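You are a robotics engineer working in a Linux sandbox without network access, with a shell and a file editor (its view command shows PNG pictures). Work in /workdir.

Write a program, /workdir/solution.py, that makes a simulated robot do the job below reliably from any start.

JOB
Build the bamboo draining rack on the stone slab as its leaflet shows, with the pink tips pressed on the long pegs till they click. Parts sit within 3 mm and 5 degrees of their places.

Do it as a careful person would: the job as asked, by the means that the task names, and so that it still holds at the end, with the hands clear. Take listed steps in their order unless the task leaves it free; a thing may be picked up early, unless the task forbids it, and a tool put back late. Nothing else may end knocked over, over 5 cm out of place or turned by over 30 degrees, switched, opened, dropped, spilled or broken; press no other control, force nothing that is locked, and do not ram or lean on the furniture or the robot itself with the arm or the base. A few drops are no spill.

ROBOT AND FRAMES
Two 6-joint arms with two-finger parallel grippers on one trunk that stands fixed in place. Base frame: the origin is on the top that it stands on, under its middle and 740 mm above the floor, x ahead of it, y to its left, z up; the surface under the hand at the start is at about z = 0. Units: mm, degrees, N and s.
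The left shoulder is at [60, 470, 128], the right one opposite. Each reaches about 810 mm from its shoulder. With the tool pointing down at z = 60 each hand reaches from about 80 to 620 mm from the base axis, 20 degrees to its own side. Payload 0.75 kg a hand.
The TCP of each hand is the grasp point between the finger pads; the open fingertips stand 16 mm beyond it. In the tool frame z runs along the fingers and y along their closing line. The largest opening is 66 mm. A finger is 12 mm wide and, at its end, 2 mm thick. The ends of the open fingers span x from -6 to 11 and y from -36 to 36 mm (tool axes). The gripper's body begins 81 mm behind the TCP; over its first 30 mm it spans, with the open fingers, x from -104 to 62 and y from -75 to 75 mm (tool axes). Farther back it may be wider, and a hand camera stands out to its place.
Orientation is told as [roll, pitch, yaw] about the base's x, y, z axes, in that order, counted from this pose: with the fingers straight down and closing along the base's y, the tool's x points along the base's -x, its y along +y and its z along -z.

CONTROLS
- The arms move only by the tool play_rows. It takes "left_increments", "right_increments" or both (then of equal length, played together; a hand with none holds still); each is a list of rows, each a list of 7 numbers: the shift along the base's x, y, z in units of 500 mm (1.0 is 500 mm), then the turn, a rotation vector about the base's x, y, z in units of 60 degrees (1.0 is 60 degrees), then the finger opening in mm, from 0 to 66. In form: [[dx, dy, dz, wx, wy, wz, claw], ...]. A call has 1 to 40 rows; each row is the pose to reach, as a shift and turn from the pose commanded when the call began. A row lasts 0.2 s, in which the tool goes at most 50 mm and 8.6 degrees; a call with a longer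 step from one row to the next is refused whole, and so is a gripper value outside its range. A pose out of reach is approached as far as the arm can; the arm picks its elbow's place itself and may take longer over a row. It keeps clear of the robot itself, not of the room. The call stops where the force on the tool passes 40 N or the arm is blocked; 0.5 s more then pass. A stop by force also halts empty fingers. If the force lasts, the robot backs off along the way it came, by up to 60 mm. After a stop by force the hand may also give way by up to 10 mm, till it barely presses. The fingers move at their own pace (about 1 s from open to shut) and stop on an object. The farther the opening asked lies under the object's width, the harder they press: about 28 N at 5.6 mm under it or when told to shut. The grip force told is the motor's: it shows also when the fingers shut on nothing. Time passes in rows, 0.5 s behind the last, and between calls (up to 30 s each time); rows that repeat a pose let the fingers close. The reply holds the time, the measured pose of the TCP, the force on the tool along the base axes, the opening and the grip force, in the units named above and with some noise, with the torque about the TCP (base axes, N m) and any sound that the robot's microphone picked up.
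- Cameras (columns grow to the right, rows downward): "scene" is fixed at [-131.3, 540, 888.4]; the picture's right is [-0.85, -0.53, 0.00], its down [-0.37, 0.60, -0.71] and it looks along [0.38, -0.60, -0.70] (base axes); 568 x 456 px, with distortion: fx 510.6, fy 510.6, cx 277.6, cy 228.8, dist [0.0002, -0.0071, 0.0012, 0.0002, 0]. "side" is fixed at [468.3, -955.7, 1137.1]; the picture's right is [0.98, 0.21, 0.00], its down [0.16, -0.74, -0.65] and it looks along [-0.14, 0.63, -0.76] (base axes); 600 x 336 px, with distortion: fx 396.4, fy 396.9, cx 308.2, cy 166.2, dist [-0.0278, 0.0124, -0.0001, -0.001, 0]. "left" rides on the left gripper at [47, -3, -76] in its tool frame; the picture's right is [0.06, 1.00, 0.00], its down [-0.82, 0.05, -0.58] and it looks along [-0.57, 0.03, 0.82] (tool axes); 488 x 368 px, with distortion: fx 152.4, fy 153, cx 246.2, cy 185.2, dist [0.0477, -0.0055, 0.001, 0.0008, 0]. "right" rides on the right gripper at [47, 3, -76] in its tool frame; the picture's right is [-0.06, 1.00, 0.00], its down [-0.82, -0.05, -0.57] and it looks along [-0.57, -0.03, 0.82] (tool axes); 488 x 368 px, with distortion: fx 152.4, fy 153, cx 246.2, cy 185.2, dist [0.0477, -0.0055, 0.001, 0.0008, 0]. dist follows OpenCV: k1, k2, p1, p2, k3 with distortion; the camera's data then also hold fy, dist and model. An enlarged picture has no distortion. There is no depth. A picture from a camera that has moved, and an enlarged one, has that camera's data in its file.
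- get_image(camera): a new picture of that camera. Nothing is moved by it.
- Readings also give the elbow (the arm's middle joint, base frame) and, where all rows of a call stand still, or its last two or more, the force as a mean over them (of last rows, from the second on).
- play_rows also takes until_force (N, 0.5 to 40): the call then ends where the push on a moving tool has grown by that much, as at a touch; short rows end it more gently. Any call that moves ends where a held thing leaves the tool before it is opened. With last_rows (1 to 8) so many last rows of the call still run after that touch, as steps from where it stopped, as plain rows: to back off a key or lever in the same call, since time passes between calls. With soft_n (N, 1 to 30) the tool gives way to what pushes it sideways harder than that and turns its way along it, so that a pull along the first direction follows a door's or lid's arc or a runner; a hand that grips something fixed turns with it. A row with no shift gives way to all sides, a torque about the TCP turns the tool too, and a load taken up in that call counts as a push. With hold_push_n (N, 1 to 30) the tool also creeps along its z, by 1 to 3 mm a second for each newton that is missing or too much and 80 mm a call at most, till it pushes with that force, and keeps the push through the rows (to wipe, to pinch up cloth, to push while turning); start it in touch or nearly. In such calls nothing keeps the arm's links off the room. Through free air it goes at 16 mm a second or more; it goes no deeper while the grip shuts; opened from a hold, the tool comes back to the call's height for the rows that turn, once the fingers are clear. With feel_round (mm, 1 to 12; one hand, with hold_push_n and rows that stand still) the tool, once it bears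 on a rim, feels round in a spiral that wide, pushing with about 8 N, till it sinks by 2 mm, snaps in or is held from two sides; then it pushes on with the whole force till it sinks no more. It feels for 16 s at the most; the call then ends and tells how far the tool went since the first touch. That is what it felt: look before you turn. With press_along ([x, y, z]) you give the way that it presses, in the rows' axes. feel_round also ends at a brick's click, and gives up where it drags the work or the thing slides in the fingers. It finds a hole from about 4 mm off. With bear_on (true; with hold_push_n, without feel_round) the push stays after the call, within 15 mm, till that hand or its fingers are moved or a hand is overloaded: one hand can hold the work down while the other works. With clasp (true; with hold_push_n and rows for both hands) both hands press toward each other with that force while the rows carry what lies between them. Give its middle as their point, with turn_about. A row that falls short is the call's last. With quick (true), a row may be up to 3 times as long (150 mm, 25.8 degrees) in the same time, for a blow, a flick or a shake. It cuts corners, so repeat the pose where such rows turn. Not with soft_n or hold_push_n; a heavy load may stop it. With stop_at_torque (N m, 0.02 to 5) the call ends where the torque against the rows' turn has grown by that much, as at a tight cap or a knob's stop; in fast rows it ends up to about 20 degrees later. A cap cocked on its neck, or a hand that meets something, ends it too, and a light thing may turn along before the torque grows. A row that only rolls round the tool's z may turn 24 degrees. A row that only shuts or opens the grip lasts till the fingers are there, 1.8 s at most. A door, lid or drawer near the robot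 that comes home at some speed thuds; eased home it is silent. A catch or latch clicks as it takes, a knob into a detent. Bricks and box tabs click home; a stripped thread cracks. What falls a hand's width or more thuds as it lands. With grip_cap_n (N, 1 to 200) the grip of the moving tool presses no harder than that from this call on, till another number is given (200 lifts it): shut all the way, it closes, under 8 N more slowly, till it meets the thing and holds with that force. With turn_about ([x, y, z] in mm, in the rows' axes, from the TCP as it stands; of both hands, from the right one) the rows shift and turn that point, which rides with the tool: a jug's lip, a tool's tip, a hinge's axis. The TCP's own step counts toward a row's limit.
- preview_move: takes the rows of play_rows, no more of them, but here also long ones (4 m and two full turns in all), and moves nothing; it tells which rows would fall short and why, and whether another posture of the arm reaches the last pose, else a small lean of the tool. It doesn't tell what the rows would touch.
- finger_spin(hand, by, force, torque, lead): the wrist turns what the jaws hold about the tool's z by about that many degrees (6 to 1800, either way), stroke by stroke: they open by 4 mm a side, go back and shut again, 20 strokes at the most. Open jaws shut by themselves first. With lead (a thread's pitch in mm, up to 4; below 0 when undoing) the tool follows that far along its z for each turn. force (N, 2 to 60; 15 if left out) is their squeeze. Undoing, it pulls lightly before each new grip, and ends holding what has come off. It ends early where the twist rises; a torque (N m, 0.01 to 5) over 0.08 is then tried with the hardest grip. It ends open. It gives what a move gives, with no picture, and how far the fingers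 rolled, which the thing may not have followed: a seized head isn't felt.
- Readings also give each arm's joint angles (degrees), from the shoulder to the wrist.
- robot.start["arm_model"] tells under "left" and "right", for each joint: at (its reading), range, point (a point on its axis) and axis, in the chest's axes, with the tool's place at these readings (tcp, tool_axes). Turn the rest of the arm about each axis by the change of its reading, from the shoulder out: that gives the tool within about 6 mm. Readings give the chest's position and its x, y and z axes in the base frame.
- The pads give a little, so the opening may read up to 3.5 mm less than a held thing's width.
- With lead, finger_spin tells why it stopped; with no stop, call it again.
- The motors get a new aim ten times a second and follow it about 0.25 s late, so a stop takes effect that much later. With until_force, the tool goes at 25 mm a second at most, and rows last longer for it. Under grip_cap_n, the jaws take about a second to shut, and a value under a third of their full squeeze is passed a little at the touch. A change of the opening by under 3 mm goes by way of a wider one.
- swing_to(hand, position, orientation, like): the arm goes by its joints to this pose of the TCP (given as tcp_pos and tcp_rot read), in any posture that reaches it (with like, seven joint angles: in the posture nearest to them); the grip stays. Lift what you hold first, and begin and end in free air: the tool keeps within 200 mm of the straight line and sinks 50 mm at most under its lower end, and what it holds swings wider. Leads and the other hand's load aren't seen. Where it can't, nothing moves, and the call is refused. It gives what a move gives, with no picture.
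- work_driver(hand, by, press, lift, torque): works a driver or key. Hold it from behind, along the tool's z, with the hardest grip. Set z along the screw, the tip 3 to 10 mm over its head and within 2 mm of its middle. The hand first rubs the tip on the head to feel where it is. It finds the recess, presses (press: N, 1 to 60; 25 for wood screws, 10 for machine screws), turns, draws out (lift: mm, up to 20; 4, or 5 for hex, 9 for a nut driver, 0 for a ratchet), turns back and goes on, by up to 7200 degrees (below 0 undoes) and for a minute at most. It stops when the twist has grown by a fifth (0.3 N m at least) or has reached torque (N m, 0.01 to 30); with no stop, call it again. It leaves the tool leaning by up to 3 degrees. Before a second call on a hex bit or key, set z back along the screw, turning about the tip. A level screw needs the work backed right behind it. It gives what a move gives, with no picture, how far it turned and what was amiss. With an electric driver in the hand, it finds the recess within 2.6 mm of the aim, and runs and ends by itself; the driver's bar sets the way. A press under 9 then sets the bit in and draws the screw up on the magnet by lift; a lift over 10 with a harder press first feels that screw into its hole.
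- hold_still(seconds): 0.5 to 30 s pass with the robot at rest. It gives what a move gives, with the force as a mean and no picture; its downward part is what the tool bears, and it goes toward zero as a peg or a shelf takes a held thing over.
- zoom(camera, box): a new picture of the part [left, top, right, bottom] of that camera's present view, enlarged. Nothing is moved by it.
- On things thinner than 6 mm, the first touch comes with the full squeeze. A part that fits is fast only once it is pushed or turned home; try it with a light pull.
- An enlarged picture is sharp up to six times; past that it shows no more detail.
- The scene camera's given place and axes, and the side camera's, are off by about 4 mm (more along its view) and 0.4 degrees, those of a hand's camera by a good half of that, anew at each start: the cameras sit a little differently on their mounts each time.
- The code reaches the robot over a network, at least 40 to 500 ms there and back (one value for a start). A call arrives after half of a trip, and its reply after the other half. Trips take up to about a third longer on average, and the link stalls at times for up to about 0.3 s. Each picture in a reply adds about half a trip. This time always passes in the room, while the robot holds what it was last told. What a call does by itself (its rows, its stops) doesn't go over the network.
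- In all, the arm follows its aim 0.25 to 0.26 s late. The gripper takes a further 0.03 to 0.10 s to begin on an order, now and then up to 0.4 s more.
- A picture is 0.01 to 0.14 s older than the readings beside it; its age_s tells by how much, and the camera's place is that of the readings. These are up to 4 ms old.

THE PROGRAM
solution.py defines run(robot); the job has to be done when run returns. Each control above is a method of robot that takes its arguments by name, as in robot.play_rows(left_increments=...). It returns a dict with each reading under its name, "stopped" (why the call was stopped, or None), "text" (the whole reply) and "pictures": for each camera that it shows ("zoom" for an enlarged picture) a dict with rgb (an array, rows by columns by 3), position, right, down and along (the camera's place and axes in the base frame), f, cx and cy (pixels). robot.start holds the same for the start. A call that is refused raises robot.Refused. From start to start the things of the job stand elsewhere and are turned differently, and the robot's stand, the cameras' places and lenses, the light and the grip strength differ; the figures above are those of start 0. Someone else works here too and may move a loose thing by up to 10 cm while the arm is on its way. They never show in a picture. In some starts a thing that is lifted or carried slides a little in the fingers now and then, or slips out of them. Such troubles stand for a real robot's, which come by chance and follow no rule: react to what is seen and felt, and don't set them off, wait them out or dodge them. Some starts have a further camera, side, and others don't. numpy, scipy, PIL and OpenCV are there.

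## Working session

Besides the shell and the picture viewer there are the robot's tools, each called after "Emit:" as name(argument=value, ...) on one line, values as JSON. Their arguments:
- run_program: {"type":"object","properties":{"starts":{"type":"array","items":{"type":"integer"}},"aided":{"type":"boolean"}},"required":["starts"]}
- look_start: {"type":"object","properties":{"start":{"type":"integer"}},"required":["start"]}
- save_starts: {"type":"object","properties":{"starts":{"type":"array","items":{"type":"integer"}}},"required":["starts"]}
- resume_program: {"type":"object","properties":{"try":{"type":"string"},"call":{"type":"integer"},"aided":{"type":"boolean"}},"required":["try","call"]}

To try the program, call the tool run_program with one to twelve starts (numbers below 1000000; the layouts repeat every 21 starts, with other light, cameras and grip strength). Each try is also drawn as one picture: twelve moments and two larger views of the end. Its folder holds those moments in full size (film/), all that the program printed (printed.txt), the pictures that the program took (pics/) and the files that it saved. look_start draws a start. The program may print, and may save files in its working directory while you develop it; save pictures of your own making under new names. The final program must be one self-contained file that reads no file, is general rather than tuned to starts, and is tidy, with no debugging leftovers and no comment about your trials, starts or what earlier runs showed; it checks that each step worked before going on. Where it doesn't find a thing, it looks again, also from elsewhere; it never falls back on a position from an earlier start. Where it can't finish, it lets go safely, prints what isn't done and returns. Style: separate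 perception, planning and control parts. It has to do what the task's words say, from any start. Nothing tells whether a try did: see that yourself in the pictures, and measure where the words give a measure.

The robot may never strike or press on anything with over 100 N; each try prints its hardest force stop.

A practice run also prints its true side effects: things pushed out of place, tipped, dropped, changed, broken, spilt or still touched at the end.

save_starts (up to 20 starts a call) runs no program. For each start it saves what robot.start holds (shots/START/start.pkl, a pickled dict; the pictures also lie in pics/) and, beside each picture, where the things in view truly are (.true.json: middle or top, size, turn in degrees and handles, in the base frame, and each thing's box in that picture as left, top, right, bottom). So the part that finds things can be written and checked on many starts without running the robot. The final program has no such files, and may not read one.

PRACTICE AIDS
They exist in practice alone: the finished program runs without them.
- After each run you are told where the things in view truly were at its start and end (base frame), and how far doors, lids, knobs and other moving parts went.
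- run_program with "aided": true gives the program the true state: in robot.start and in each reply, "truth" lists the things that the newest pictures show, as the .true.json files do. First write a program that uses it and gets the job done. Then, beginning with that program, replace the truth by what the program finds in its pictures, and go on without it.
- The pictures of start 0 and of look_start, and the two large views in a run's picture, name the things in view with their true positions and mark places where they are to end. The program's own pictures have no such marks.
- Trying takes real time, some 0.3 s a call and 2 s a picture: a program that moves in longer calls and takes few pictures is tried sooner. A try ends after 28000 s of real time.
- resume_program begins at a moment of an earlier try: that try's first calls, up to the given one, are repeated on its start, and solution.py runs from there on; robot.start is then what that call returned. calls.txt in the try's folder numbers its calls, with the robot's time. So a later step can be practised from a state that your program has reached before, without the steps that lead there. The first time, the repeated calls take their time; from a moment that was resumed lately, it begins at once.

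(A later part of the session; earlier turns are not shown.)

```bash
cd /workdir; cat src/40_belief.py src/20_edges.py
```

```text
# ======================================================================== perception: the filter

FAINT = 0.3


class Node:
    """Something with an uncertain pose on its parent, or in the base frame if it has none."""

    size = 6

    def __init__(self, value, parent=None):
        self.value, self.parent, self.span = value, parent, None

    def pose(self):
        return self.value if self.parent is None else self.parent.pose() @ self.value

    def shifted(self, value, change):
        return value @ from_twist(change)

    def jacobian(self, count):
        result = np.zeros((6, count)) if self.parent is None else self.parent.jacobian(count)
        result[:, self.span] = adjoint(self.pose())
        return result


class Thing(Node):
    def __init__(self, kind, value, parent=None):
        super().__init__(value, parent)
        self.kind, self.shape = kind, SHAPES[kind]
        self.built = self.astray = self.awkward = self.doubtful = False
        self.haunts = []

    def middle(self):
        return carry(self.pose(), self.shape.middle)

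    def top(self):
        """The point over its middle that is as high as the thing reaches."""
        return self.middle() + UP * (np.abs(self.pose()[2, :3]) @ self.shape.size) / 2

    def upright(self):
        """Whether it stands on its foot, on the table or in a seat."""
        return self.parent is not None or bool(self.value[2, 2] > np.cos(4 * DEG) and self.value[2, 3] < 4)


class Linkage(Node):
    """An arm's true tool pose from its read one, by the errors of its stand, its joints' zeros and their sag."""

    size = 15
    SIGMA = np.r_[spread(1.0, 0.15), np.array([0.4, 0.8, 0.8, 1.5, 1.5, 2.5, 0.06, 0.15, 0.25]) * DEG]

    def __init__(self, chain, read):
        super().__init__(np.r_[np.zeros(14), 0.45 * DEG])
        self.chain = chain
        self.stand_at(chain.joints(read))

    def stand_at(self, q):
        self.q, self.effect = q, self.effect_at(q)

    def effect_at(self, q):
        return np.c_[np.eye(6), np.diag(self.chain.weights(q))[:, (1, 2, 4)]]

    def stand(self):
        foot = pose(self.chain.shoulder)
        return foot @ from_twist(self.value[:6]) @ inverse(foot)

    def pose(self):
        return self.stand() @ self.chain.tool(self.q + self.effect @ self.value[6:])

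    def tool_at(self, q):
        return self.stand() @ self.chain.tool(q + self.effect_at(q) @ self.value[6:])

    def joints_for(self, tool):
        """The joint readings at which the tool truly has this pose."""
        q = self.chain.joints(inverse(self.stand()) @ tool)
        return q - self.effect_at(q) @ self.value[6:]

    def shifted(self, value, change):
        return value + change

    def jacobian(self, count):
        result = np.zeros((6, count))
        result[:, self.span] = np.c_[adjoint(pose(self.chain.shoulder)), self.chain.twists(self.q) @ self.effect]
        return result


class Belief:
    """All uncertain poses with their joint covariance, corrected by the edges seen in pictures."""

    def __init__(self):
        self.nodes, self.things, self.cov = [], [], np.zeros((0, 0))
        self.random = np.random.default_rng(0)

    def add(self, node, sigma):
        start = len(self.cov)
        node.span = slice(start, start + node.size)
        self.cov = np.pad(self.cov, (0, node.size))
        self.cov[node.span, node.span] = np.diag(np.square(sigma))
        self.nodes.append(node)
        if isinstance(node, Thing):
            self.things.append(node)
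        return node

    def remove(self, thing):
        keep = np.r_[:thing.span.start, thing.span.stop:len(self.cov)]
        self.cov = self.cov[np.ix_(keep, keep)]
        self.nodes.remove(thing)
        self.things.remove(thing)
        for node in self.nodes:
            if node.span.start > thing.span.start:
                node.span = slice(node.span.start - thing.size, node.span.stop - thing.size)

    def loosen(self, node, sigma, about=None):
        """Adds doubt to a pose; sigma is in the node's own axes or in those of the frame `about`."""
        change = np.eye(6) if about is None else adjoint(inverse(node.pose()) @ about)
        self.cov[node.span, node.span] += change @ np.diag(np.square(sigma)) @ change.T

    def fade(self, node, share, sigma):
        """Lets a small, changing error keep only a share of its value and take up new doubt."""
        node.value = from_twist(share * to_twist(node.value))
        self.cov[node.span, :] *= share
        self.cov[:, node.span] *= share
        self.loosen(node, np.sqrt(1 - share ** 2) * sigma)

    def put(self, node, parent, value, sigma, about=None):
        """Gives a node a new parent and pose, and forgets what was known of the old one."""
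        node.parent, node.value = parent, value
        self.cov[node.span, :] = self.cov[:, node.span] = 0
        self.loosen(node, sigma, about)

    def snapshot(self):
        return [(node, node.parent, node.value) for node in self.nodes], self.cov.copy()

    def restore(self, snapshot):
        for node, parent, value in snapshot[0]:
            node.parent, node.value = parent, value
        self.cov = snapshot[1].copy()

    def shift(self, snapshot, change):
        for node, _, value in snapshot[0]:
            node.value = node.shifted(value, change[node.span])

    def measure(self, rows, misses, sigma):
        """A linear measurement: rows times the change of the state should equal the misses."""
        gain = self.cov @ rows.T @ np.linalg.inv(rows @ self.cov @ rows.T + np.diag(np.square(sigma)))
        self.shift(self.snapshot(), gain @ misses)
        self.cov = self.cov - gain @ rows @ self.cov

    def tie(self, thing, camera, shift, angle):
        """Notes that a thing lies about where the camera is believed to see it, wherever the camera truly is."""
        where = thing.pose()[:3, 3]
        motion = adjoint(pose(-where)) @ (thing.jacobian(len(self.cov)) - camera.jacobian(len(self.cov)))
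        across = np.linalg.svd((where - camera.pose()[:3, 3])[None])[2][1:]
        self.measure(np.vstack([across @ motion[:3], motion[5]]), np.zeros(3), (shift, shift, angle * DEG))

    def edges(self, picture, camera, wanted):
        placed = [(thing.shape, thing.pose()) for thing in self.things]
        indices = [self.things.index(thing) for thing in wanted]
        edges = Edges(picture, camera.pose(), placed, indices)
        slot = np.zeros(len(placed), int)
        slot[indices] = np.arange(len(indices))
        edges.slot = slot[edges.owner]
        return edges

    def relative(self, camera, wanted, edges):
        """Rows for the things' motions against the camera, and the pixels' motions by those."""
        count = len(self.cov)
        links = np.vstack([thing.jacobian(count) for thing in wanted]) - np.tile(camera.jacobian(count), (len(wanted), 1))
        motion = np.zeros((len(edges), 2, len(wanted), 6))
        motion[np.arange(len(edges)), :, edges.slot] = edges.motion()
        return links, motion.reshape(len(edges), 2, -1)

    def coarse(self, edges, links, motion):
        """Searches the likely range of the state for the change that lays the edges on the picture's."""
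        rows = self.random.permutation(len(edges))[:260]
        moves = motion[rows].reshape(2 * len(rows), -1) @ links
        gain = self.cov @ moves.T
        power, modes = np.linalg.eigh(moves @ gain)
        reach = np.sqrt(np.maximum(power[::-1][:8], 1e-9) / len(rows))
        count = max(1, np.count_nonzero(reach > 1.2))
        modes, reach = modes[:, ::-1][:, :count], reach[:count]
        moves = (modes * reach * np.sqrt(len(rows))).astype(np.float32)
        normal = edges.normal[rows]
        weight = 1 / (0.15 + np.mean((normal @ normal.T) ** 8, 1))
        trials = self.random.normal(size=(int(np.clip(12 * reach[0] * reach[min(1, count - 1)], 200, 1500)), count)) * 1.3
        trials[0] = 0
        widths = np.geomspace(max(reach[0] / 3, 2), 1.2, 6)
        for width in widths:
            pixels = edges.pixels[rows].astype(np.float32) + (trials.astype(np.float32) @ moves.T).reshape(len(trials), -1, 2)
            score = edges.nearness(rows, pixels, width) @ weight / weight.sum() - 0.004 * np.sum(trials ** 2, 1)
            best = trials[np.argsort(-score)[:20]]
            jitter = self.random.normal(size=(260, count)) * np.minimum(0.7 * width / reach, 0.7)
            trials = np.vstack([best, np.repeat(best, 13, 0) + jitter * self.random.uniform(0.3, 1.3, (260, 1))])
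        edges.picture.maps.clear()
        return gain @ (modes @ (best[0] / (reach * np.sqrt(len(rows)))))

    def fit(self, picture, camera, wanted):
        """Corrects the state by one picture; returns the last edges and which of them were met."""
        prior, change, window = self.snapshot(), np.zeros(len(self.cov)), None
        for stage in range(4):
            edges = self.edges(picture, camera, wanted)
            if len(edges) < 6:
                self.restore(prior)
                return edges, np.zeros(len(edges), bool)
            links, motion = self.relative(camera, wanted, edges)
            rows = np.einsum("ni,nij->nj", edges.normal, motion)
            gain = self.cov @ links.T
            inner = links @ gain
            doubt = np.sqrt(np.abs(np.sum(rows @ inner * rows, 1)))
            if stage == 0 and np.percentile(doubt, 80) > 2.5:
                change = self.coarse(edges, links, motion)
                self.shift(prior, change)
                continue
            window = 4.0 if window is None else 1.5
            offsets, strengths = edges.search(3 * window)
            base = rows @ (links @ change)
            moved, index = np.zeros(len(edges)), np.arange(len(edges))
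            for step in range(4):
                gate = np.hypot(np.minimum(doubt, window * 0.55 ** step), 1.8 * edges.noise)
                merit = strengths / (1 + ((offsets - moved[:, None]) / gate[:, None]) ** 2) ** 2
                pick = merit.argmax(1)
                miss = offsets[index, pick]
                weight = merit[index, pick] / 0.8 * edges.share / (edges.noise ** 2 + 0.1 * gate ** 2)
                information = rows.T @ (rows * weight[:, None])
                solver = np.linalg.inv(np.eye(len(inner)) + information @ inner)
                change = gain @ (solver @ (rows.T @ (weight * (miss + base))))
                moved = rows @ (links @ change) - base
            self.shift(prior, change)
            if window < 2 and np.percentile(np.abs(moved), 90) < 0.8:
                break
        self.cov = self.cov - gain @ solver @ information @ gain.T
        self.cov = (self.cov + self.cov.T) / 2
        met = np.any((strengths > 0) & (np.abs(offsets - moved[:, None]) < 0.4 + 2.2 * edges.noise[:, None]), 1)
        return edges, met

    @staticmethod
    def support(edges, met, slot):
        """The share of a thing's edges that were met, in the worst direction of the picture."""
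        own = edges.slot == slot
        normal, met = edges.normal[own] * np.sqrt(edges.trust[own, None]), met[own]
        whole = normal.T @ normal + 2 * np.eye(2)
        part = normal[met].T @ normal[met] + 2 * np.average(met, weights=edges.trust[own]) * np.eye(2)
        return float(np.min(np.linalg.eigvals(np.linalg.solve(whole, part)).real))

    def observe(self, picture, camera, wanted):
        """Fits a picture, leaving out things that aren't where believed; returns each one's support."""
        prior, result = self.snapshot(), {}
        while wanted:
            edges, met = self.fit(picture, camera, wanted)
            counts = np.bincount(edges.slot, minlength=len(wanted))
            found = {thing: self.support(edges, met, i) for i, thing in enumerate(wanted) if counts[i] >= 8}
            result.update(found)
            amiss = [thing for thing, value in found.items() if value < FAINT]
            if found and not amiss:
                break
            self.restore(prior)
            wanted = [thing for thing in found if thing not in amiss]
        return result


# ======================================================================== perception: pictures

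STEP_KINDS = unit(np.array([(1, 0, 0), (0.05, 0.97, 0.25), (0, 0.8, -0.6)], np.float32))
STEP_FLOORS = (0.016, 0.07, 0.045)


class Picture:
    """One picture with its lens and with the camera's pose as the robot tells it."""

    def __init__(self, data):
        self.rgb = np.ascontiguousarray(data["rgb"])
        self.size = np.array(self.rgb.shape[1::-1])
        self.focal = np.array([data["f"], data.get("fy", data["f"])])
        self.centre = np.array([data["cx"], data["cy"]])
        self.dist = np.array(data.get("dist", np.zeros(5)), float)
        axes = np.array([data["right"], data["down"], data["along"]], float).T
        self.told = pose(data["position"], Rotation.from_matrix(axes).as_matrix())
        self.smooth = cv2.GaussianBlur(self.rgb.astype(np.float32), (0, 0), 0.7)
        self.tones = tone(self.smooth)
        self.hidden = np.zeros(self.rgb.shape[:2], np.uint8)
        self.maps = {}

    def project(self, points):
        """Pixels of points given in the camera's axes; those far outside the view stay outside."""
        ratio = points[..., :2] / np.maximum(points[..., 2:], 1e-3)
        x, y = ratio[..., 0], ratio[..., 1]
        k1, k2, p1, p2 = self.dist[:4]
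        r2 = np.minimum(x * x + y * y, 5.0)
        gain, xy = 1 + k1 * r2 + k2 * r2 * r2, np.clip(x * y, -5, 5)
        bent = np.stack([x * gain + 2 * p1 * xy + p2 * (r2 + 2 * np.minimum(x * x, 5)),
                         y * gain + 2 * p2 * xy + p1 * (r2 + 2 * np.minimum(y * y, 5))], -1)
        return bent * self.focal + self.centre

    def rays(self, pixels):
        matrix = np.array([[self.focal[0], 0, self.centre[0]], [0, self.focal[1], self.centre[1]], [0, 0, 1]])
        ratio = cv2.undistortPoints(np.reshape(pixels, (-1, 1, 2)).astype(float), matrix, self.dist)[:, 0]
        return unit(np.c_[ratio, np.ones(len(ratio))])

    def slopes(self, points):
        """Pixels, and how they move with the points (n by 2 by 3)."""
        pixels = self.project(points)
        return pixels, np.stack([(self.project(points + step) - pixels) / 0.01 for step in np.eye(3) * 0.01], -1)

    def shows(self, pixels, border=2):
        inside = np.all((pixels >= border) & (pixels <= self.size - 1 - border), -1)
        index = np.clip(np.rint(pixels), 0, self.size - 1).astype(int)
        return inside & (self.hidden[index[..., 1], index[..., 0]] == 0)

    def distances(self, hue, heading):
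        """Pixels to the nearest step of one kind of tone that rises toward one of twelve headings."""
        if hue not in self.maps:
            level = self.tones @ STEP_KINDS[hue]
            rise = [cv2.Sobel(level, cv2.CV_32F, dx, 1 - dx) / 8 for dx in (1, 0)]
            size = np.hypot(*rise)
            ridge = size >= 0.75 * cv2.dilate(size, np.ones((3, 3), np.uint8))
            self.maps[hue] = np.where((size > STEP_FLOORS[hue]) & ridge, np.arctan2(rise[1], rise[0]), 99)
        if (hue, heading) not in self.maps:
            angle = self.maps[hue]
            step = (angle < 9) & (np.cos(angle - np.float32(heading * 30 * DEG)) > np.cos(27 * DEG))
            self.maps[hue, heading] = cv2.distanceTransform((~step).astype(np.uint8), cv2.DIST_L2, 3)
        return self.maps[hue, heading]

    @staticmethod
    def sample(image, pixels):
        return cv2.remap(image, pixels.astype(np.float32), None, cv2.INTER_LINEAR, borderMode=cv2.BORDER_REPLICATE)


def trace(placed, eye, rays):
    """Casts rays into a list of (shape, pose): distance, index of the thing hit, material and expected tone."""
    depth = np.where(rays[:, 2] < -1e-6, -eye[2] / np.minimum(rays[:, 2], -1e-6), 1e5) + 5
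    owner, material, upness = np.full(len(rays), -1), np.full(len(rays), TABLE), np.ones(len(rays))
    for index, (shape, frame) in enumerate(placed):
        origin, local = carry(inverse(frame), eye), rays @ frame[:3, :3] + 1e-12
        near = np.flatnonzero(shape.enter(shape.low, shape.high, origin, local)[0])
        if len(near):
            far, normal, stuff = shape.cast(origin, local[near])
            first = far < depth[near]
            hit = near[first]
            depth[hit], owner[hit], material[hit] = far[first], index, stuff[first]
            upness[hit] = np.where(normal[first].any(1), normal[first] @ frame[2, :3], -1)
    tones = TONES[material].copy()
    tones[:, 0] += 0.22 * (upness - 1)
    return depth, owner, material, tones


class Edges:
    """The edge points that a picture should show of some things, with the change of tone across each."""

    def __init__(self, picture, camera, placed, wanted, spacing=5.0):
        self.picture = picture
        to_camera, eye = inverse(camera), camera[:3, 3]
        parts = [np.zeros((0, 11))]
        for index in wanted:
            shape, frame = placed[index]
            local, along, ridge = shape.edges(carry(inverse(frame), eye))
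            seen, tangent = carry(to_camera @ frame, local), along @ (to_camera @ frame)[:3, :3].T
            pixels = picture.project(seen)
            step = picture.project(seen + tangent * shape.STEP) - pixels
            share = np.linalg.norm(step, axis=1) / spacing
            keep = picture.shows(pixels, 3) & (seen[:, 2] > 20) & (shape.rank < share)
            length = shape.STEP / np.clip(share, 0.01, 1)
            parts.append(np.c_[np.full(len(local), index), seen, pixels, unit(step), shape.fillet, length, ridge][keep])
        rows = np.vstack(parts)
        owner, seen, tangent, fillet = rows[:, 0].astype(int), rows[:, 1:4], rows[:, 6:8], rows[:, 8]
        normal, slopes = np.c_[-tangent[:, 1], tangent[:, 0]], picture.slopes(seen)[1]
        across = np.einsum("ni,nij->nj", normal, slopes)
        scale, distance = np.linalg.norm(across, axis=1), np.linalg.norm(seen, axis=1)
        gap = np.maximum(0.6, 1.1 / scale) + 0.42 * fillet
        aside = gap[:, None] * unit(across)
        rays = unit(np.vstack([seen - aside, seen + aside])) @ camera[:3, :3].T
        depth, hit, material, tones = (a.reshape(2, len(rows), *a.shape[1:]) for a in trace(placed, eye, rays))
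        clear, own = depth > distance - 1 - 2 * gap, (hit == owner) & (depth < distance + 25)
        change = tones[1] - tones[0]
        contrast = np.linalg.norm(change, axis=1)
        outline = material[0] != material[1]
        keep = (np.any(clear, 0) & np.any(own, 0) & np.all(clear | own, 0) & (contrast > 0.12)
                & np.where(outline, rows[:, 10] == 0, np.isin(material[0], (BAMBOO, WHITE, PINK)))
                & np.all(material != STEEL, 0))
        self.owner, self.pixels = owner[keep], rows[keep, 4:6]
        self.normal, self.tangent = normal[keep], tangent[keep]
        self.contrast, self.change = contrast[keep], unit(change[keep])
        self.points = carry(camera, seen[keep])
        self.slopes = slopes[keep] @ camera[:3, :3].T
        self.noise = np.hypot(0.3, scale * (0.12 + fillet * np.where(outline, 0.08, 0.3)))[keep]
        self.share = np.minimum(rows[keep, 9] / 8, 1)
        self.trust = np.where(outline, 1.0, 0.3)[keep]

    def __len__(self):
        return len(self.owner)

    def motion(self):
        """How each point's pixel moves with a small motion of its thing (n by 2 by 6)."""
        return np.concatenate([self.slopes, np.cross(self.points[:, None], self.slopes)], 2)

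    def nearness(self, rows, pixels, width):
        """How well trial pixels (trials by points by 2) of the given points lie on steps of their kind."""
        likeness = self.change[rows] @ STEP_KINDS.T
        hue = np.argmax(np.abs(likeness) * (1, 1.3, 1.2), 1)
        rise = self.normal[rows] * np.sign(likeness[np.arange(len(hue)), hue])[:, None]
        heading = np.rint(np.arctan2(rise[:, 1], rise[:, 0]) / (30 * DEG)).astype(int) % 12
        x, y = (np.clip(pixels[..., i] + 0.5, 0, self.picture.size[i] - 1).astype(int) for i in (0, 1))
        far = np.empty(x.shape, np.float32)
        for kind in set(zip(hue, heading)):
            same = (hue == kind[0]) & (heading == kind[1])
            far[:, same] = self.picture.distances(*kind)[y[:, same], x[:, same]]
        shown = (self.picture.hidden[y, x] == 0) & (x > 0) & (y > 0)
        shown &= (x < self.picture.size[0] - 1) & (y < self.picture.size[1] - 1)
        return np.where(shown, 1 / (1 + (np.minimum(far, 999) / width) ** 2), 0.3)

    def search(self, reach):
        """Looks across each point for steps of the expected kind: their offsets and strengths, best four."""
        offsets = np.arange(-reach - 2, reach + 2.1, 0.5)
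        line = self.pixels[:, None] + offsets[:, None] * self.normal[:, None]
        tones, colours = (sum(Picture.sample(image, line + s * self.tangent[:, None]) for s in (-1.2, 0, 1.2)) / 3
                          for image in (self.picture.tones, self.picture.smooth))
        level = np.einsum("nkc,nc->nk", tones, self.change)
        strength = (level[:, 6:] - level[:, :-6]) / self.contrast[:, None]
        peak = (strength[:, 1:-1] >= strength[:, :-2]) & (strength[:, 1:-1] > strength[:, 2:])
        strength = np.where(peak & self.picture.shows(line[:, 4:-4]), strength[:, 1:-1], 0)
        best = np.argsort(-strength, 1)[:, :4]
        row, at = np.arange(len(self))[:, None], best + 4
        step = colours[row, at + 4] - colours[row, at - 4]
        window = np.einsum("nmkc,nmc->nmk", colours[row[..., None], at[..., None] + np.arange(-4, 5)], step)
        rise = np.maximum(np.diff(window, axis=-1), 0) ** 2 + 1e-9
        fine = (rise * np.arange(-3.5, 4)).sum(-1) / rise.sum(-1)
        strength = strength[row, best]
        return offsets[at] + 0.5 * fine, np.where(strength > 0.22, np.minimum(strength, 0.8), 0)
```

```bash
cd /workdir; cat src/60_room.py src/70_arm.py src/58_seats.py
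```

```text
# ======================================================================== planning: room to move

def finger_points():
    """One finger in slices, in tool axes, with y counted from its pad."""
    levels, slices = (-81, -57, -42, FINGERTIP_Z), []
    bounds = ((-27.5, -27.5, -22, -1), (7, 7, 5.8, 0), (24, 24, 24.5, 9), (42, 32.5, 31.5, 2))
    for z in (FINGERTIP_Z, 8, 0, -10, -20, -31, -42, -57, -70):
        x0, y0, x1, y1 = (np.interp(z, levels, bound) for bound in bounds)
        slices.append(box_points((x0, y0, z), (x1, y1, z), 8))
    return np.vstack(slices)


HIGHEST = 330.0
FINGER_POINTS = finger_points()
BODY_POINTS = np.vstack([box_points((-23, -76, -98), (23, 76, -74), 12), box_points((23, -11, -93), (63, 11, -71), 11),
                         carry(pose((-82.5, 0, -102), turn((0, 24 * DEG, 0))), box_points((-23, -22, -24), (23, 22, 0), 12)),
                         box_points((-60, -22, -134), (-36, 22, -110), 12), box_points((-36, -24, -134), (-24, 24, -80), 14),
                         box_points((-42, -42, -230), (42, 42, -134), 28)])


def gripper_points(opening):
    finger = FINGER_POINTS + (0, opening / 2, 0)
    return np.vstack([finger, finger * (1, -1, 1), BODY_POINTS])


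def raised(frame, height):
    return pose(UP * height) @ frame


# The radius, by height, that the robot keeps clear of the open gripper round an arm's base.
BASE_HEIGHTS, BASE_RADII = (55, 76, 89, 92, 165, 200), (90, 132, 132, 60, 60, 0)
OPEN_GRIPPER = gripper_points(WIDE_OPEN)


def intrusion(chain, tool, leeway=0):
    """How far the gripper, up to the leeway higher or lower, reaches into the space round the arm's base."""
    points = carry(tool, OPEN_GRIPPER)
    heights = np.clip(np.mean(BASE_HEIGHTS[1:3]), points[:, 2] - leeway, points[:, 2] + leeway)
    return np.max(np.interp(heights, BASE_HEIGHTS, BASE_RADII) - np.linalg.norm(points[:, :2] - chain.shoulder[:2], axis=1))


def attainable(chain, tool, lift=0):
    """A pose raised by the lift, and moved level till it is neither too near the arm's base nor too far from it."""
    tool, outward = raised(tool, lift), unit((tool[:3, 3] - chain.shoulder) * (1, 1, 0))
    for _ in range(2):
        tool = pose(outward * max(intrusion(chain, tool, np.clip(lift, 0, 20)) + 8, 0)) @ tool
    return chain.within_reach(tool)


class Terrain:
    """The height of everything on the table, on a grid, grown sideways by several margins."""

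    MARGINS, WEIGHTS = (3, 6, 9, 15, 24), np.array([20, 5, 2, 0.7, 0.3])

    def __init__(self, solids, clutter):
        height = np.maximum(height_map(solids), clutter)
        self.grown = np.array([cv2.dilate(height, disc(margin / CELL)) for margin in self.MARGINS])

    def depths(self, points):
        """For each margin, how far the lowest of the points lies under the terrain."""
        rows, columns = cells_of(points)
        return np.max(self.grown[:, rows, columns] - points[:, 2], 1)

    def crowding(self, points):
        """Nought where the points have room, more as they come near things or into them."""
        return float(self.WEIGHTS @ np.clip(self.depths(points) / 12, 0, 3))

    def lift(self, points):
        """How far the points have to rise to pass well over everything."""
        return float(self.depths(points)[-1]) + 16


def route(arm, terrain, points, goal):
    """True tool poses to a goal: straight up, across above everything, straight down."""
    start = arm.tool()
    first, last = arm.joints_for(start), arm.joints_for(goal)
    sweep = np.linalg.norm(carry(goal, points) - carry(start, points), axis=1).max()
    count = int(max(sweep / 36, np.abs(last - first).max() / (7 * DEG))) + 1
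    tools = [start] + [arm.tool_at(first + (last - first) * i / count) for i in range(1, count)] + [goal]
    for _ in range(2):
        level = min(max(tool[2, 3] + terrain.lift(carry(tool, points)) for tool in tools), HIGHEST)
        tools = [attainable(arm.chain, tool, max(level - tool[2, 3], 0)) for tool in tools]
    return rise(arm, start, tools[0][2, 3]) + tools + rise(arm, goal, tools[-1][2, 3])[::-1] + [goal]


def rise(arm, tool, level):
    """Poses from just above the tool's up to a level, in steps that start gently."""
    height = level - tool[2, 3]
    steps = [step for step in (6, 16, 32, 52, 74, 98, 125, 160, 200, 240, 280) if step < height] + [height] * int(height > 3)
    return [attainable(arm.chain, tool, step) for step in steps]

# ======================================================================== control: one arm

FRICTION = np.array([0.27, 0.7, -0.6, 0.7, 0.3, 0.45]) * DEG
STIFFNESS = np.array([100e3, 245e3, 210e3, 200e3, 75e3, 100e3])
ROW_SHIFT, ROW_TURN, MOST_ROWS = 45.0, 8.0 * DEG, 40


class Trouble(Exception):
    """A step didn't work out."""


def reading(reply, side):
    rotation = Rotation.from_euler("xyz", reply[side + "_tcp_rot"], degrees=True).as_matrix()
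    return pose(reply[side + "_tcp_pos"], rotation @ TOOL_DOWN)


def shaking(sizes):
    """Joint offsets that swing to and fro across the friction band, so that the joints follow their aim."""
    return (np.asarray(sizes) * (-1.0) ** np.arange(len(sizes))[::-1])[:, None] * FRICTION


class Sag:
    """Learns how far each joint's command has to lie from its aim: a small offset and a part due to weight."""

    def __init__(self, chain):
        self.chain = chain
        self.value = np.tile([0, -0.14 * DEG], (6, 1))
        self.cov = np.tile(np.diag(np.square([0.08 * DEG, 0.04 * DEG])), (6, 1, 1))

    def features(self, q):
        return np.c_[np.ones(6), self.chain.weights(q)]

    def at(self, q):
        return np.sum(self.value * self.features(q), 1)

    def learn(self, q, miss):
        features = self.features(q)
        lever = np.einsum("jab,jb->ja", self.cov, features)
        gain = lever / (np.sum(lever * features, 1) + (0.11 * DEG) ** 2)[:, None]
        self.value += gain * np.clip(miss, -0.4 * DEG, 0.4 * DEG)[:, None]
        self.cov -= gain[:, :, None] * lever[:, None, :]
        self.cov[:, 0, 0] += (0.015 * DEG) ** 2


class Arm:
    """Drives one soft arm to true poses."""

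    SETTLE = np.linspace(1.7, 0.5, 10)

    def __init__(self, robot, belief, side):
        self.robot, self.side = robot, side
        self.chain = Chain(robot.start["arm_model"][side], np.array(robot.start["chest position"]))
        self.command = reading(robot.start, side)
        self.eye = HandEye(robot, belief, side, self.chain, self.command)
        self.hand, self.linkage, self.sag = self.eye.hand, self.eye.linkage, Sag(self.chain)
        self.reply, self.grip, self.held = robot.start, WIDE_OPEN, None
        self.aim, self.trim, self.clicked = self.linkage.q, np.zeros(6), False

    def tool(self):
        return self.hand.pose()

    def width(self):
        return self.reply[self.side + "_grip_width"]

    def lost_hold(self):
        return self.held is not None and self.width() < girth(self.held.shape, inverse(self.held.value)) - 5

    def joints_for(self, tool):
        return self.linkage.joints_for(tool @ inverse(self.hand.value))

    def tool_at(self, q):
        return self.linkage.tool_at(q) @ self.hand.value

    def command_for(self, q):
        return self.chain.tool(q + self.sag.at(q))

    def bearing(self, point, force):
        """The joint offsets that make the arm push with a force at a point."""
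        return self.chain.twists(self.linkage.q).T @ np.r_[force, np.cross(point, force)] / STIFFNESS

    def commands_for(self, joints):
        """The poses to command for these joint readings, with further ones between those that lie far apart."""
        commands, last = [], self.chain.joints(self.command)
        for aim in joints:
            q = aim + self.sag.at(aim) + self.trim
            step = to_twist(inverse(self.chain.tool(last)) @ self.chain.tool(q))
            count = int(max(np.linalg.norm(step[:3]) / ROW_SHIFT, np.linalg.norm(step[3:]) / ROW_TURN) * 1.1) + 1
            commands += [self.chain.tool(last + (q - last) * (i + 1) / count) for i in range(count)]
            last = q
        return commands

    def rows_to(self, commands):
        """Rows for the given poses, with the turn counted on past half a round."""
        rows, turned = [], np.zeros(3)
        for command in commands:
            short = turn_of(command[:3, :3] @ self.command[:3, :3].T)
            turned = min(short, short - 2 * np.pi * unit(short), key=lambda way: np.linalg.norm(way - turned))
            rows.append(np.r_[(command[:3, 3] - self.command[:3, 3]) / 500, turned / (60 * DEG), self.grip].tolist())
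        return rows

    def reaches(self, tool):
        """Asks the robot whether it would go all the way down to a true pose, with a little to spare."""
        above = [self.joints_for(attainable(self.chain, tool, height)) for height in range(124, 39, -12)]
        last = [self.joints_for(raised(tool, height)) for height in range(24, -5, -4)] + shaking([1.8] * 8)
        lead = self.commands_for(above[:1])
        rows = self.rows_to(lead[::-(len(lead) // 20 + 1)][::-1] + [self.command_for(q) for q in above[1:] + list(last)])
        try:
            short = self.robot.preview_move(**{self.side + "_increments": rows}).get(self.side + " hand would fall short")
        except self.robot.Refused:
            return True
        return all(int(row) < len(rows) - 10 for row in re.findall(r"\d+", str(short).split("(")[0]))

    def send(self, control, command, **arguments):
        """Makes one call that is to end with the given pose commanded, and takes in the reply."""
        try:
            self.reply = control(**arguments)
        except self.robot.Refused as refusal:
            raise Trouble(f"a move of the {self.side} arm was refused: {refusal}") from refusal
        self.command = command
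        self.clicked |= any(sound in self.reply["text"] for sound in ("snap", "click"))
        self.eye.follow(reading(self.reply, self.side), self.width())
        if self.reply["stopped"]:
            raise Trouble(f"the {self.side} arm was stopped: {self.reply['stopped']}")
        if self.lost_hold():
            raise Trouble(f"the {self.held.kind} has slipped out of the fingers")
        if "out of reach" in self.reply["text"]:
            raise Trouble(f"the {self.side} arm fell short on its way")

    def play(self, joints):
        """Commands these joint readings, one a row."""
        joints = np.clip(joints, *(self.chain.limits + (2 * DEG, -2 * DEG)).T)
        commands, self.aim = self.commands_for(joints), joints[-1]
        while commands:
            rows = list(itertools.takewhile(lambda row: np.linalg.norm(row[3:6]) * 60 < 160, self.rows_to(commands[:MOST_ROWS])))
            self.send(self.robot.play_rows, commands[len(rows) - 1], **{self.side + "_increments": rows})
            commands = commands[len(rows):]

    def anchor(self, q):
        """Sets the command outright: rows only add to it, so a stop or a shortfall leaves it unknown."""
        self.command, self.aim, self.trim = self.command_for(q), q, np.zeros(6)
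        angles = Rotation.from_matrix(self.command[:3, :3] @ TOOL_DOWN).as_euler("xyz", degrees=True)
        self.send(self.robot.swing_to, self.command, hand=self.side, position=self.command[:3, 3].tolist(),
                  orientation=angles.tolist(), like=self.reply[self.side + "_joint angles"])

    def follow(self, tools):
        """Goes through true poses in free air."""
        self.play([self.joints_for(tool) for tool in tools])
        if np.linalg.norm((self.tool() - self.tool_at(self.aim))[:3, 3]) > 18:
            raise Trouble(f"the {self.side} arm fell short of its aim")
        self.anchor(self.aim)

    def glide(self, tool, step=8.0, settle=True):
        """A short, straight move with the friction shaken out on the way; to settle, the shaking dies down slowly."""
        start = self.tool()
        twist = to_twist(inverse(start) @ tool)
        count = int(max(np.linalg.norm(twist[:3]) / step, np.linalg.norm(twist[3:]) / (3 * DEG))) + 1
        joints = [self.joints_for(start @ from_twist(twist * (i + 1) / count)) for i in range(count)]
        sizes = np.r_[np.full(count, 1.5), self.SETTLE[:len(self.SETTLE) * settle], 0]
        self.play(np.array(joints + [joints[-1]] * (len(sizes) - count)) + shaking(sizes))
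        if settle and np.abs(self.aim - self.linkage.q).max() < 0.8 * DEG:
            self.sag.learn(self.aim, self.aim - self.linkage.q)

    def correct(self):
        """Offsets the commands of the joints that stay well off their aims, till the arm next travels."""
        miss = self.aim - self.linkage.q
        self.trim += np.where(np.abs(miss) > 0.2 * DEG, 0.6 * np.clip(miss, -0.8 * DEG, 0.8 * DEG), 0)

        self.grip = float(opening)
        self.play([self.aim] * 3)

    def relax(self):
        """Takes the push out of the joints."""
        self.play([self.linkage.q] * 2)

# ======================================================================== planning: the leaflet

STEPS = {"rail": 2, "bar": 4, "plate": 1, "long peg": 4, "tip": 4, "short peg": 4, "cup": 1}
TIP_SEAT = LONG_PEG - SPIGOT + 1.2


class Seat:
    """Where a part belongs, as a pose on another thing or on the table, and how deep it goes in after its first touch."""

    def __init__(self, kind, base, frame, depth):
        self.kind, self.base, self.frame, self.depth, self.part = kind, base, frame, depth, None
        reach = {"rail": PIN_X, "bar": GAUGE, "plate": GAUGE}.get(kind, 0)
        self.keys = np.array([(-reach, 0, 0), (reach, 0, 0)])

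    def pose(self):
        return self.frame if self.base is None else self.base.pose() @ self.frame

    def spun(self, spin):
        return Seat(self.kind, self.base, self.frame @ flat(0, 0, 0, spin), self.depth)

    def way(self, thing, aside=(0, 0)):
        """The tool's pose, by the height left to go, that brings a held part down into the seat or a little aside of it."""
        return lambda height: flat(*aside, height) @ self.pose() @ inverse(thing.value)

    def miss(self, thing):
        """How far the part's mating points lie beside and above their places."""
        off = carry(inverse(self.pose()) @ thing.pose(), self.keys) - self.keys
        return np.linalg.norm(off[:, :2], axis=1).max(), off[:, 2].max()


def empty_holes(kind, holder, scene):
    pegs = scene.family(holder)[1:]
    return [Seat(kind, holder, hole, HOLDER_TOP - HOLDER_FLOOR) for hole in HOLDER_HOLES
            if all(np.linalg.norm((peg.value - hole)[:3, 3]) > 10 for peg in pegs)]


def seats_for(kind, scene):
    slab, rail_top = scene.of_kind("slab")[0], SLAB_TOP + RAIL_HEIGHT
    bar_foot = SLAB_TOP + NOTCH_FLOOR - BAR_LAP
    if kind == "rail":
        return [Seat(kind, slab, flat(0, y, SLAB_TOP), PIN_HEIGHT) for y in (-GAUGE, GAUGE)]
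    if kind == "bar":
        return [Seat(kind, slab, flat(x, 0, bar_foot, np.pi / 2), rail_top - bar_foot) for x in NOTCHES]
    if kind == "plate":
        return [Seat(kind, slab, flat(DOWEL_X, 0, rail_top, np.pi / 2), DOWEL_HEIGHT)]
    if kind == "tip":
        return [Seat(kind, peg, flat(0, 0, TIP_SEAT), LONG_PEG - TIP_SEAT) for peg in scene.of_kind("long peg") if peg.built]
    if kind == "cup":
        return [Seat(kind, slab, flat(DOWEL_X, 0, SLAB_TOP), RAIL_HEIGHT + PLATE_HEIGHT)]
    return [Seat(kind, slab, flat(x, y, PEG_FOOT), bar_foot + BAR_HEIGHT - PEG_FOOT)
            for x in (NOTCHES[:2] if kind == "long peg" else NOTCHES[2:]) for y in (-GAUGE, GAUGE)]
```

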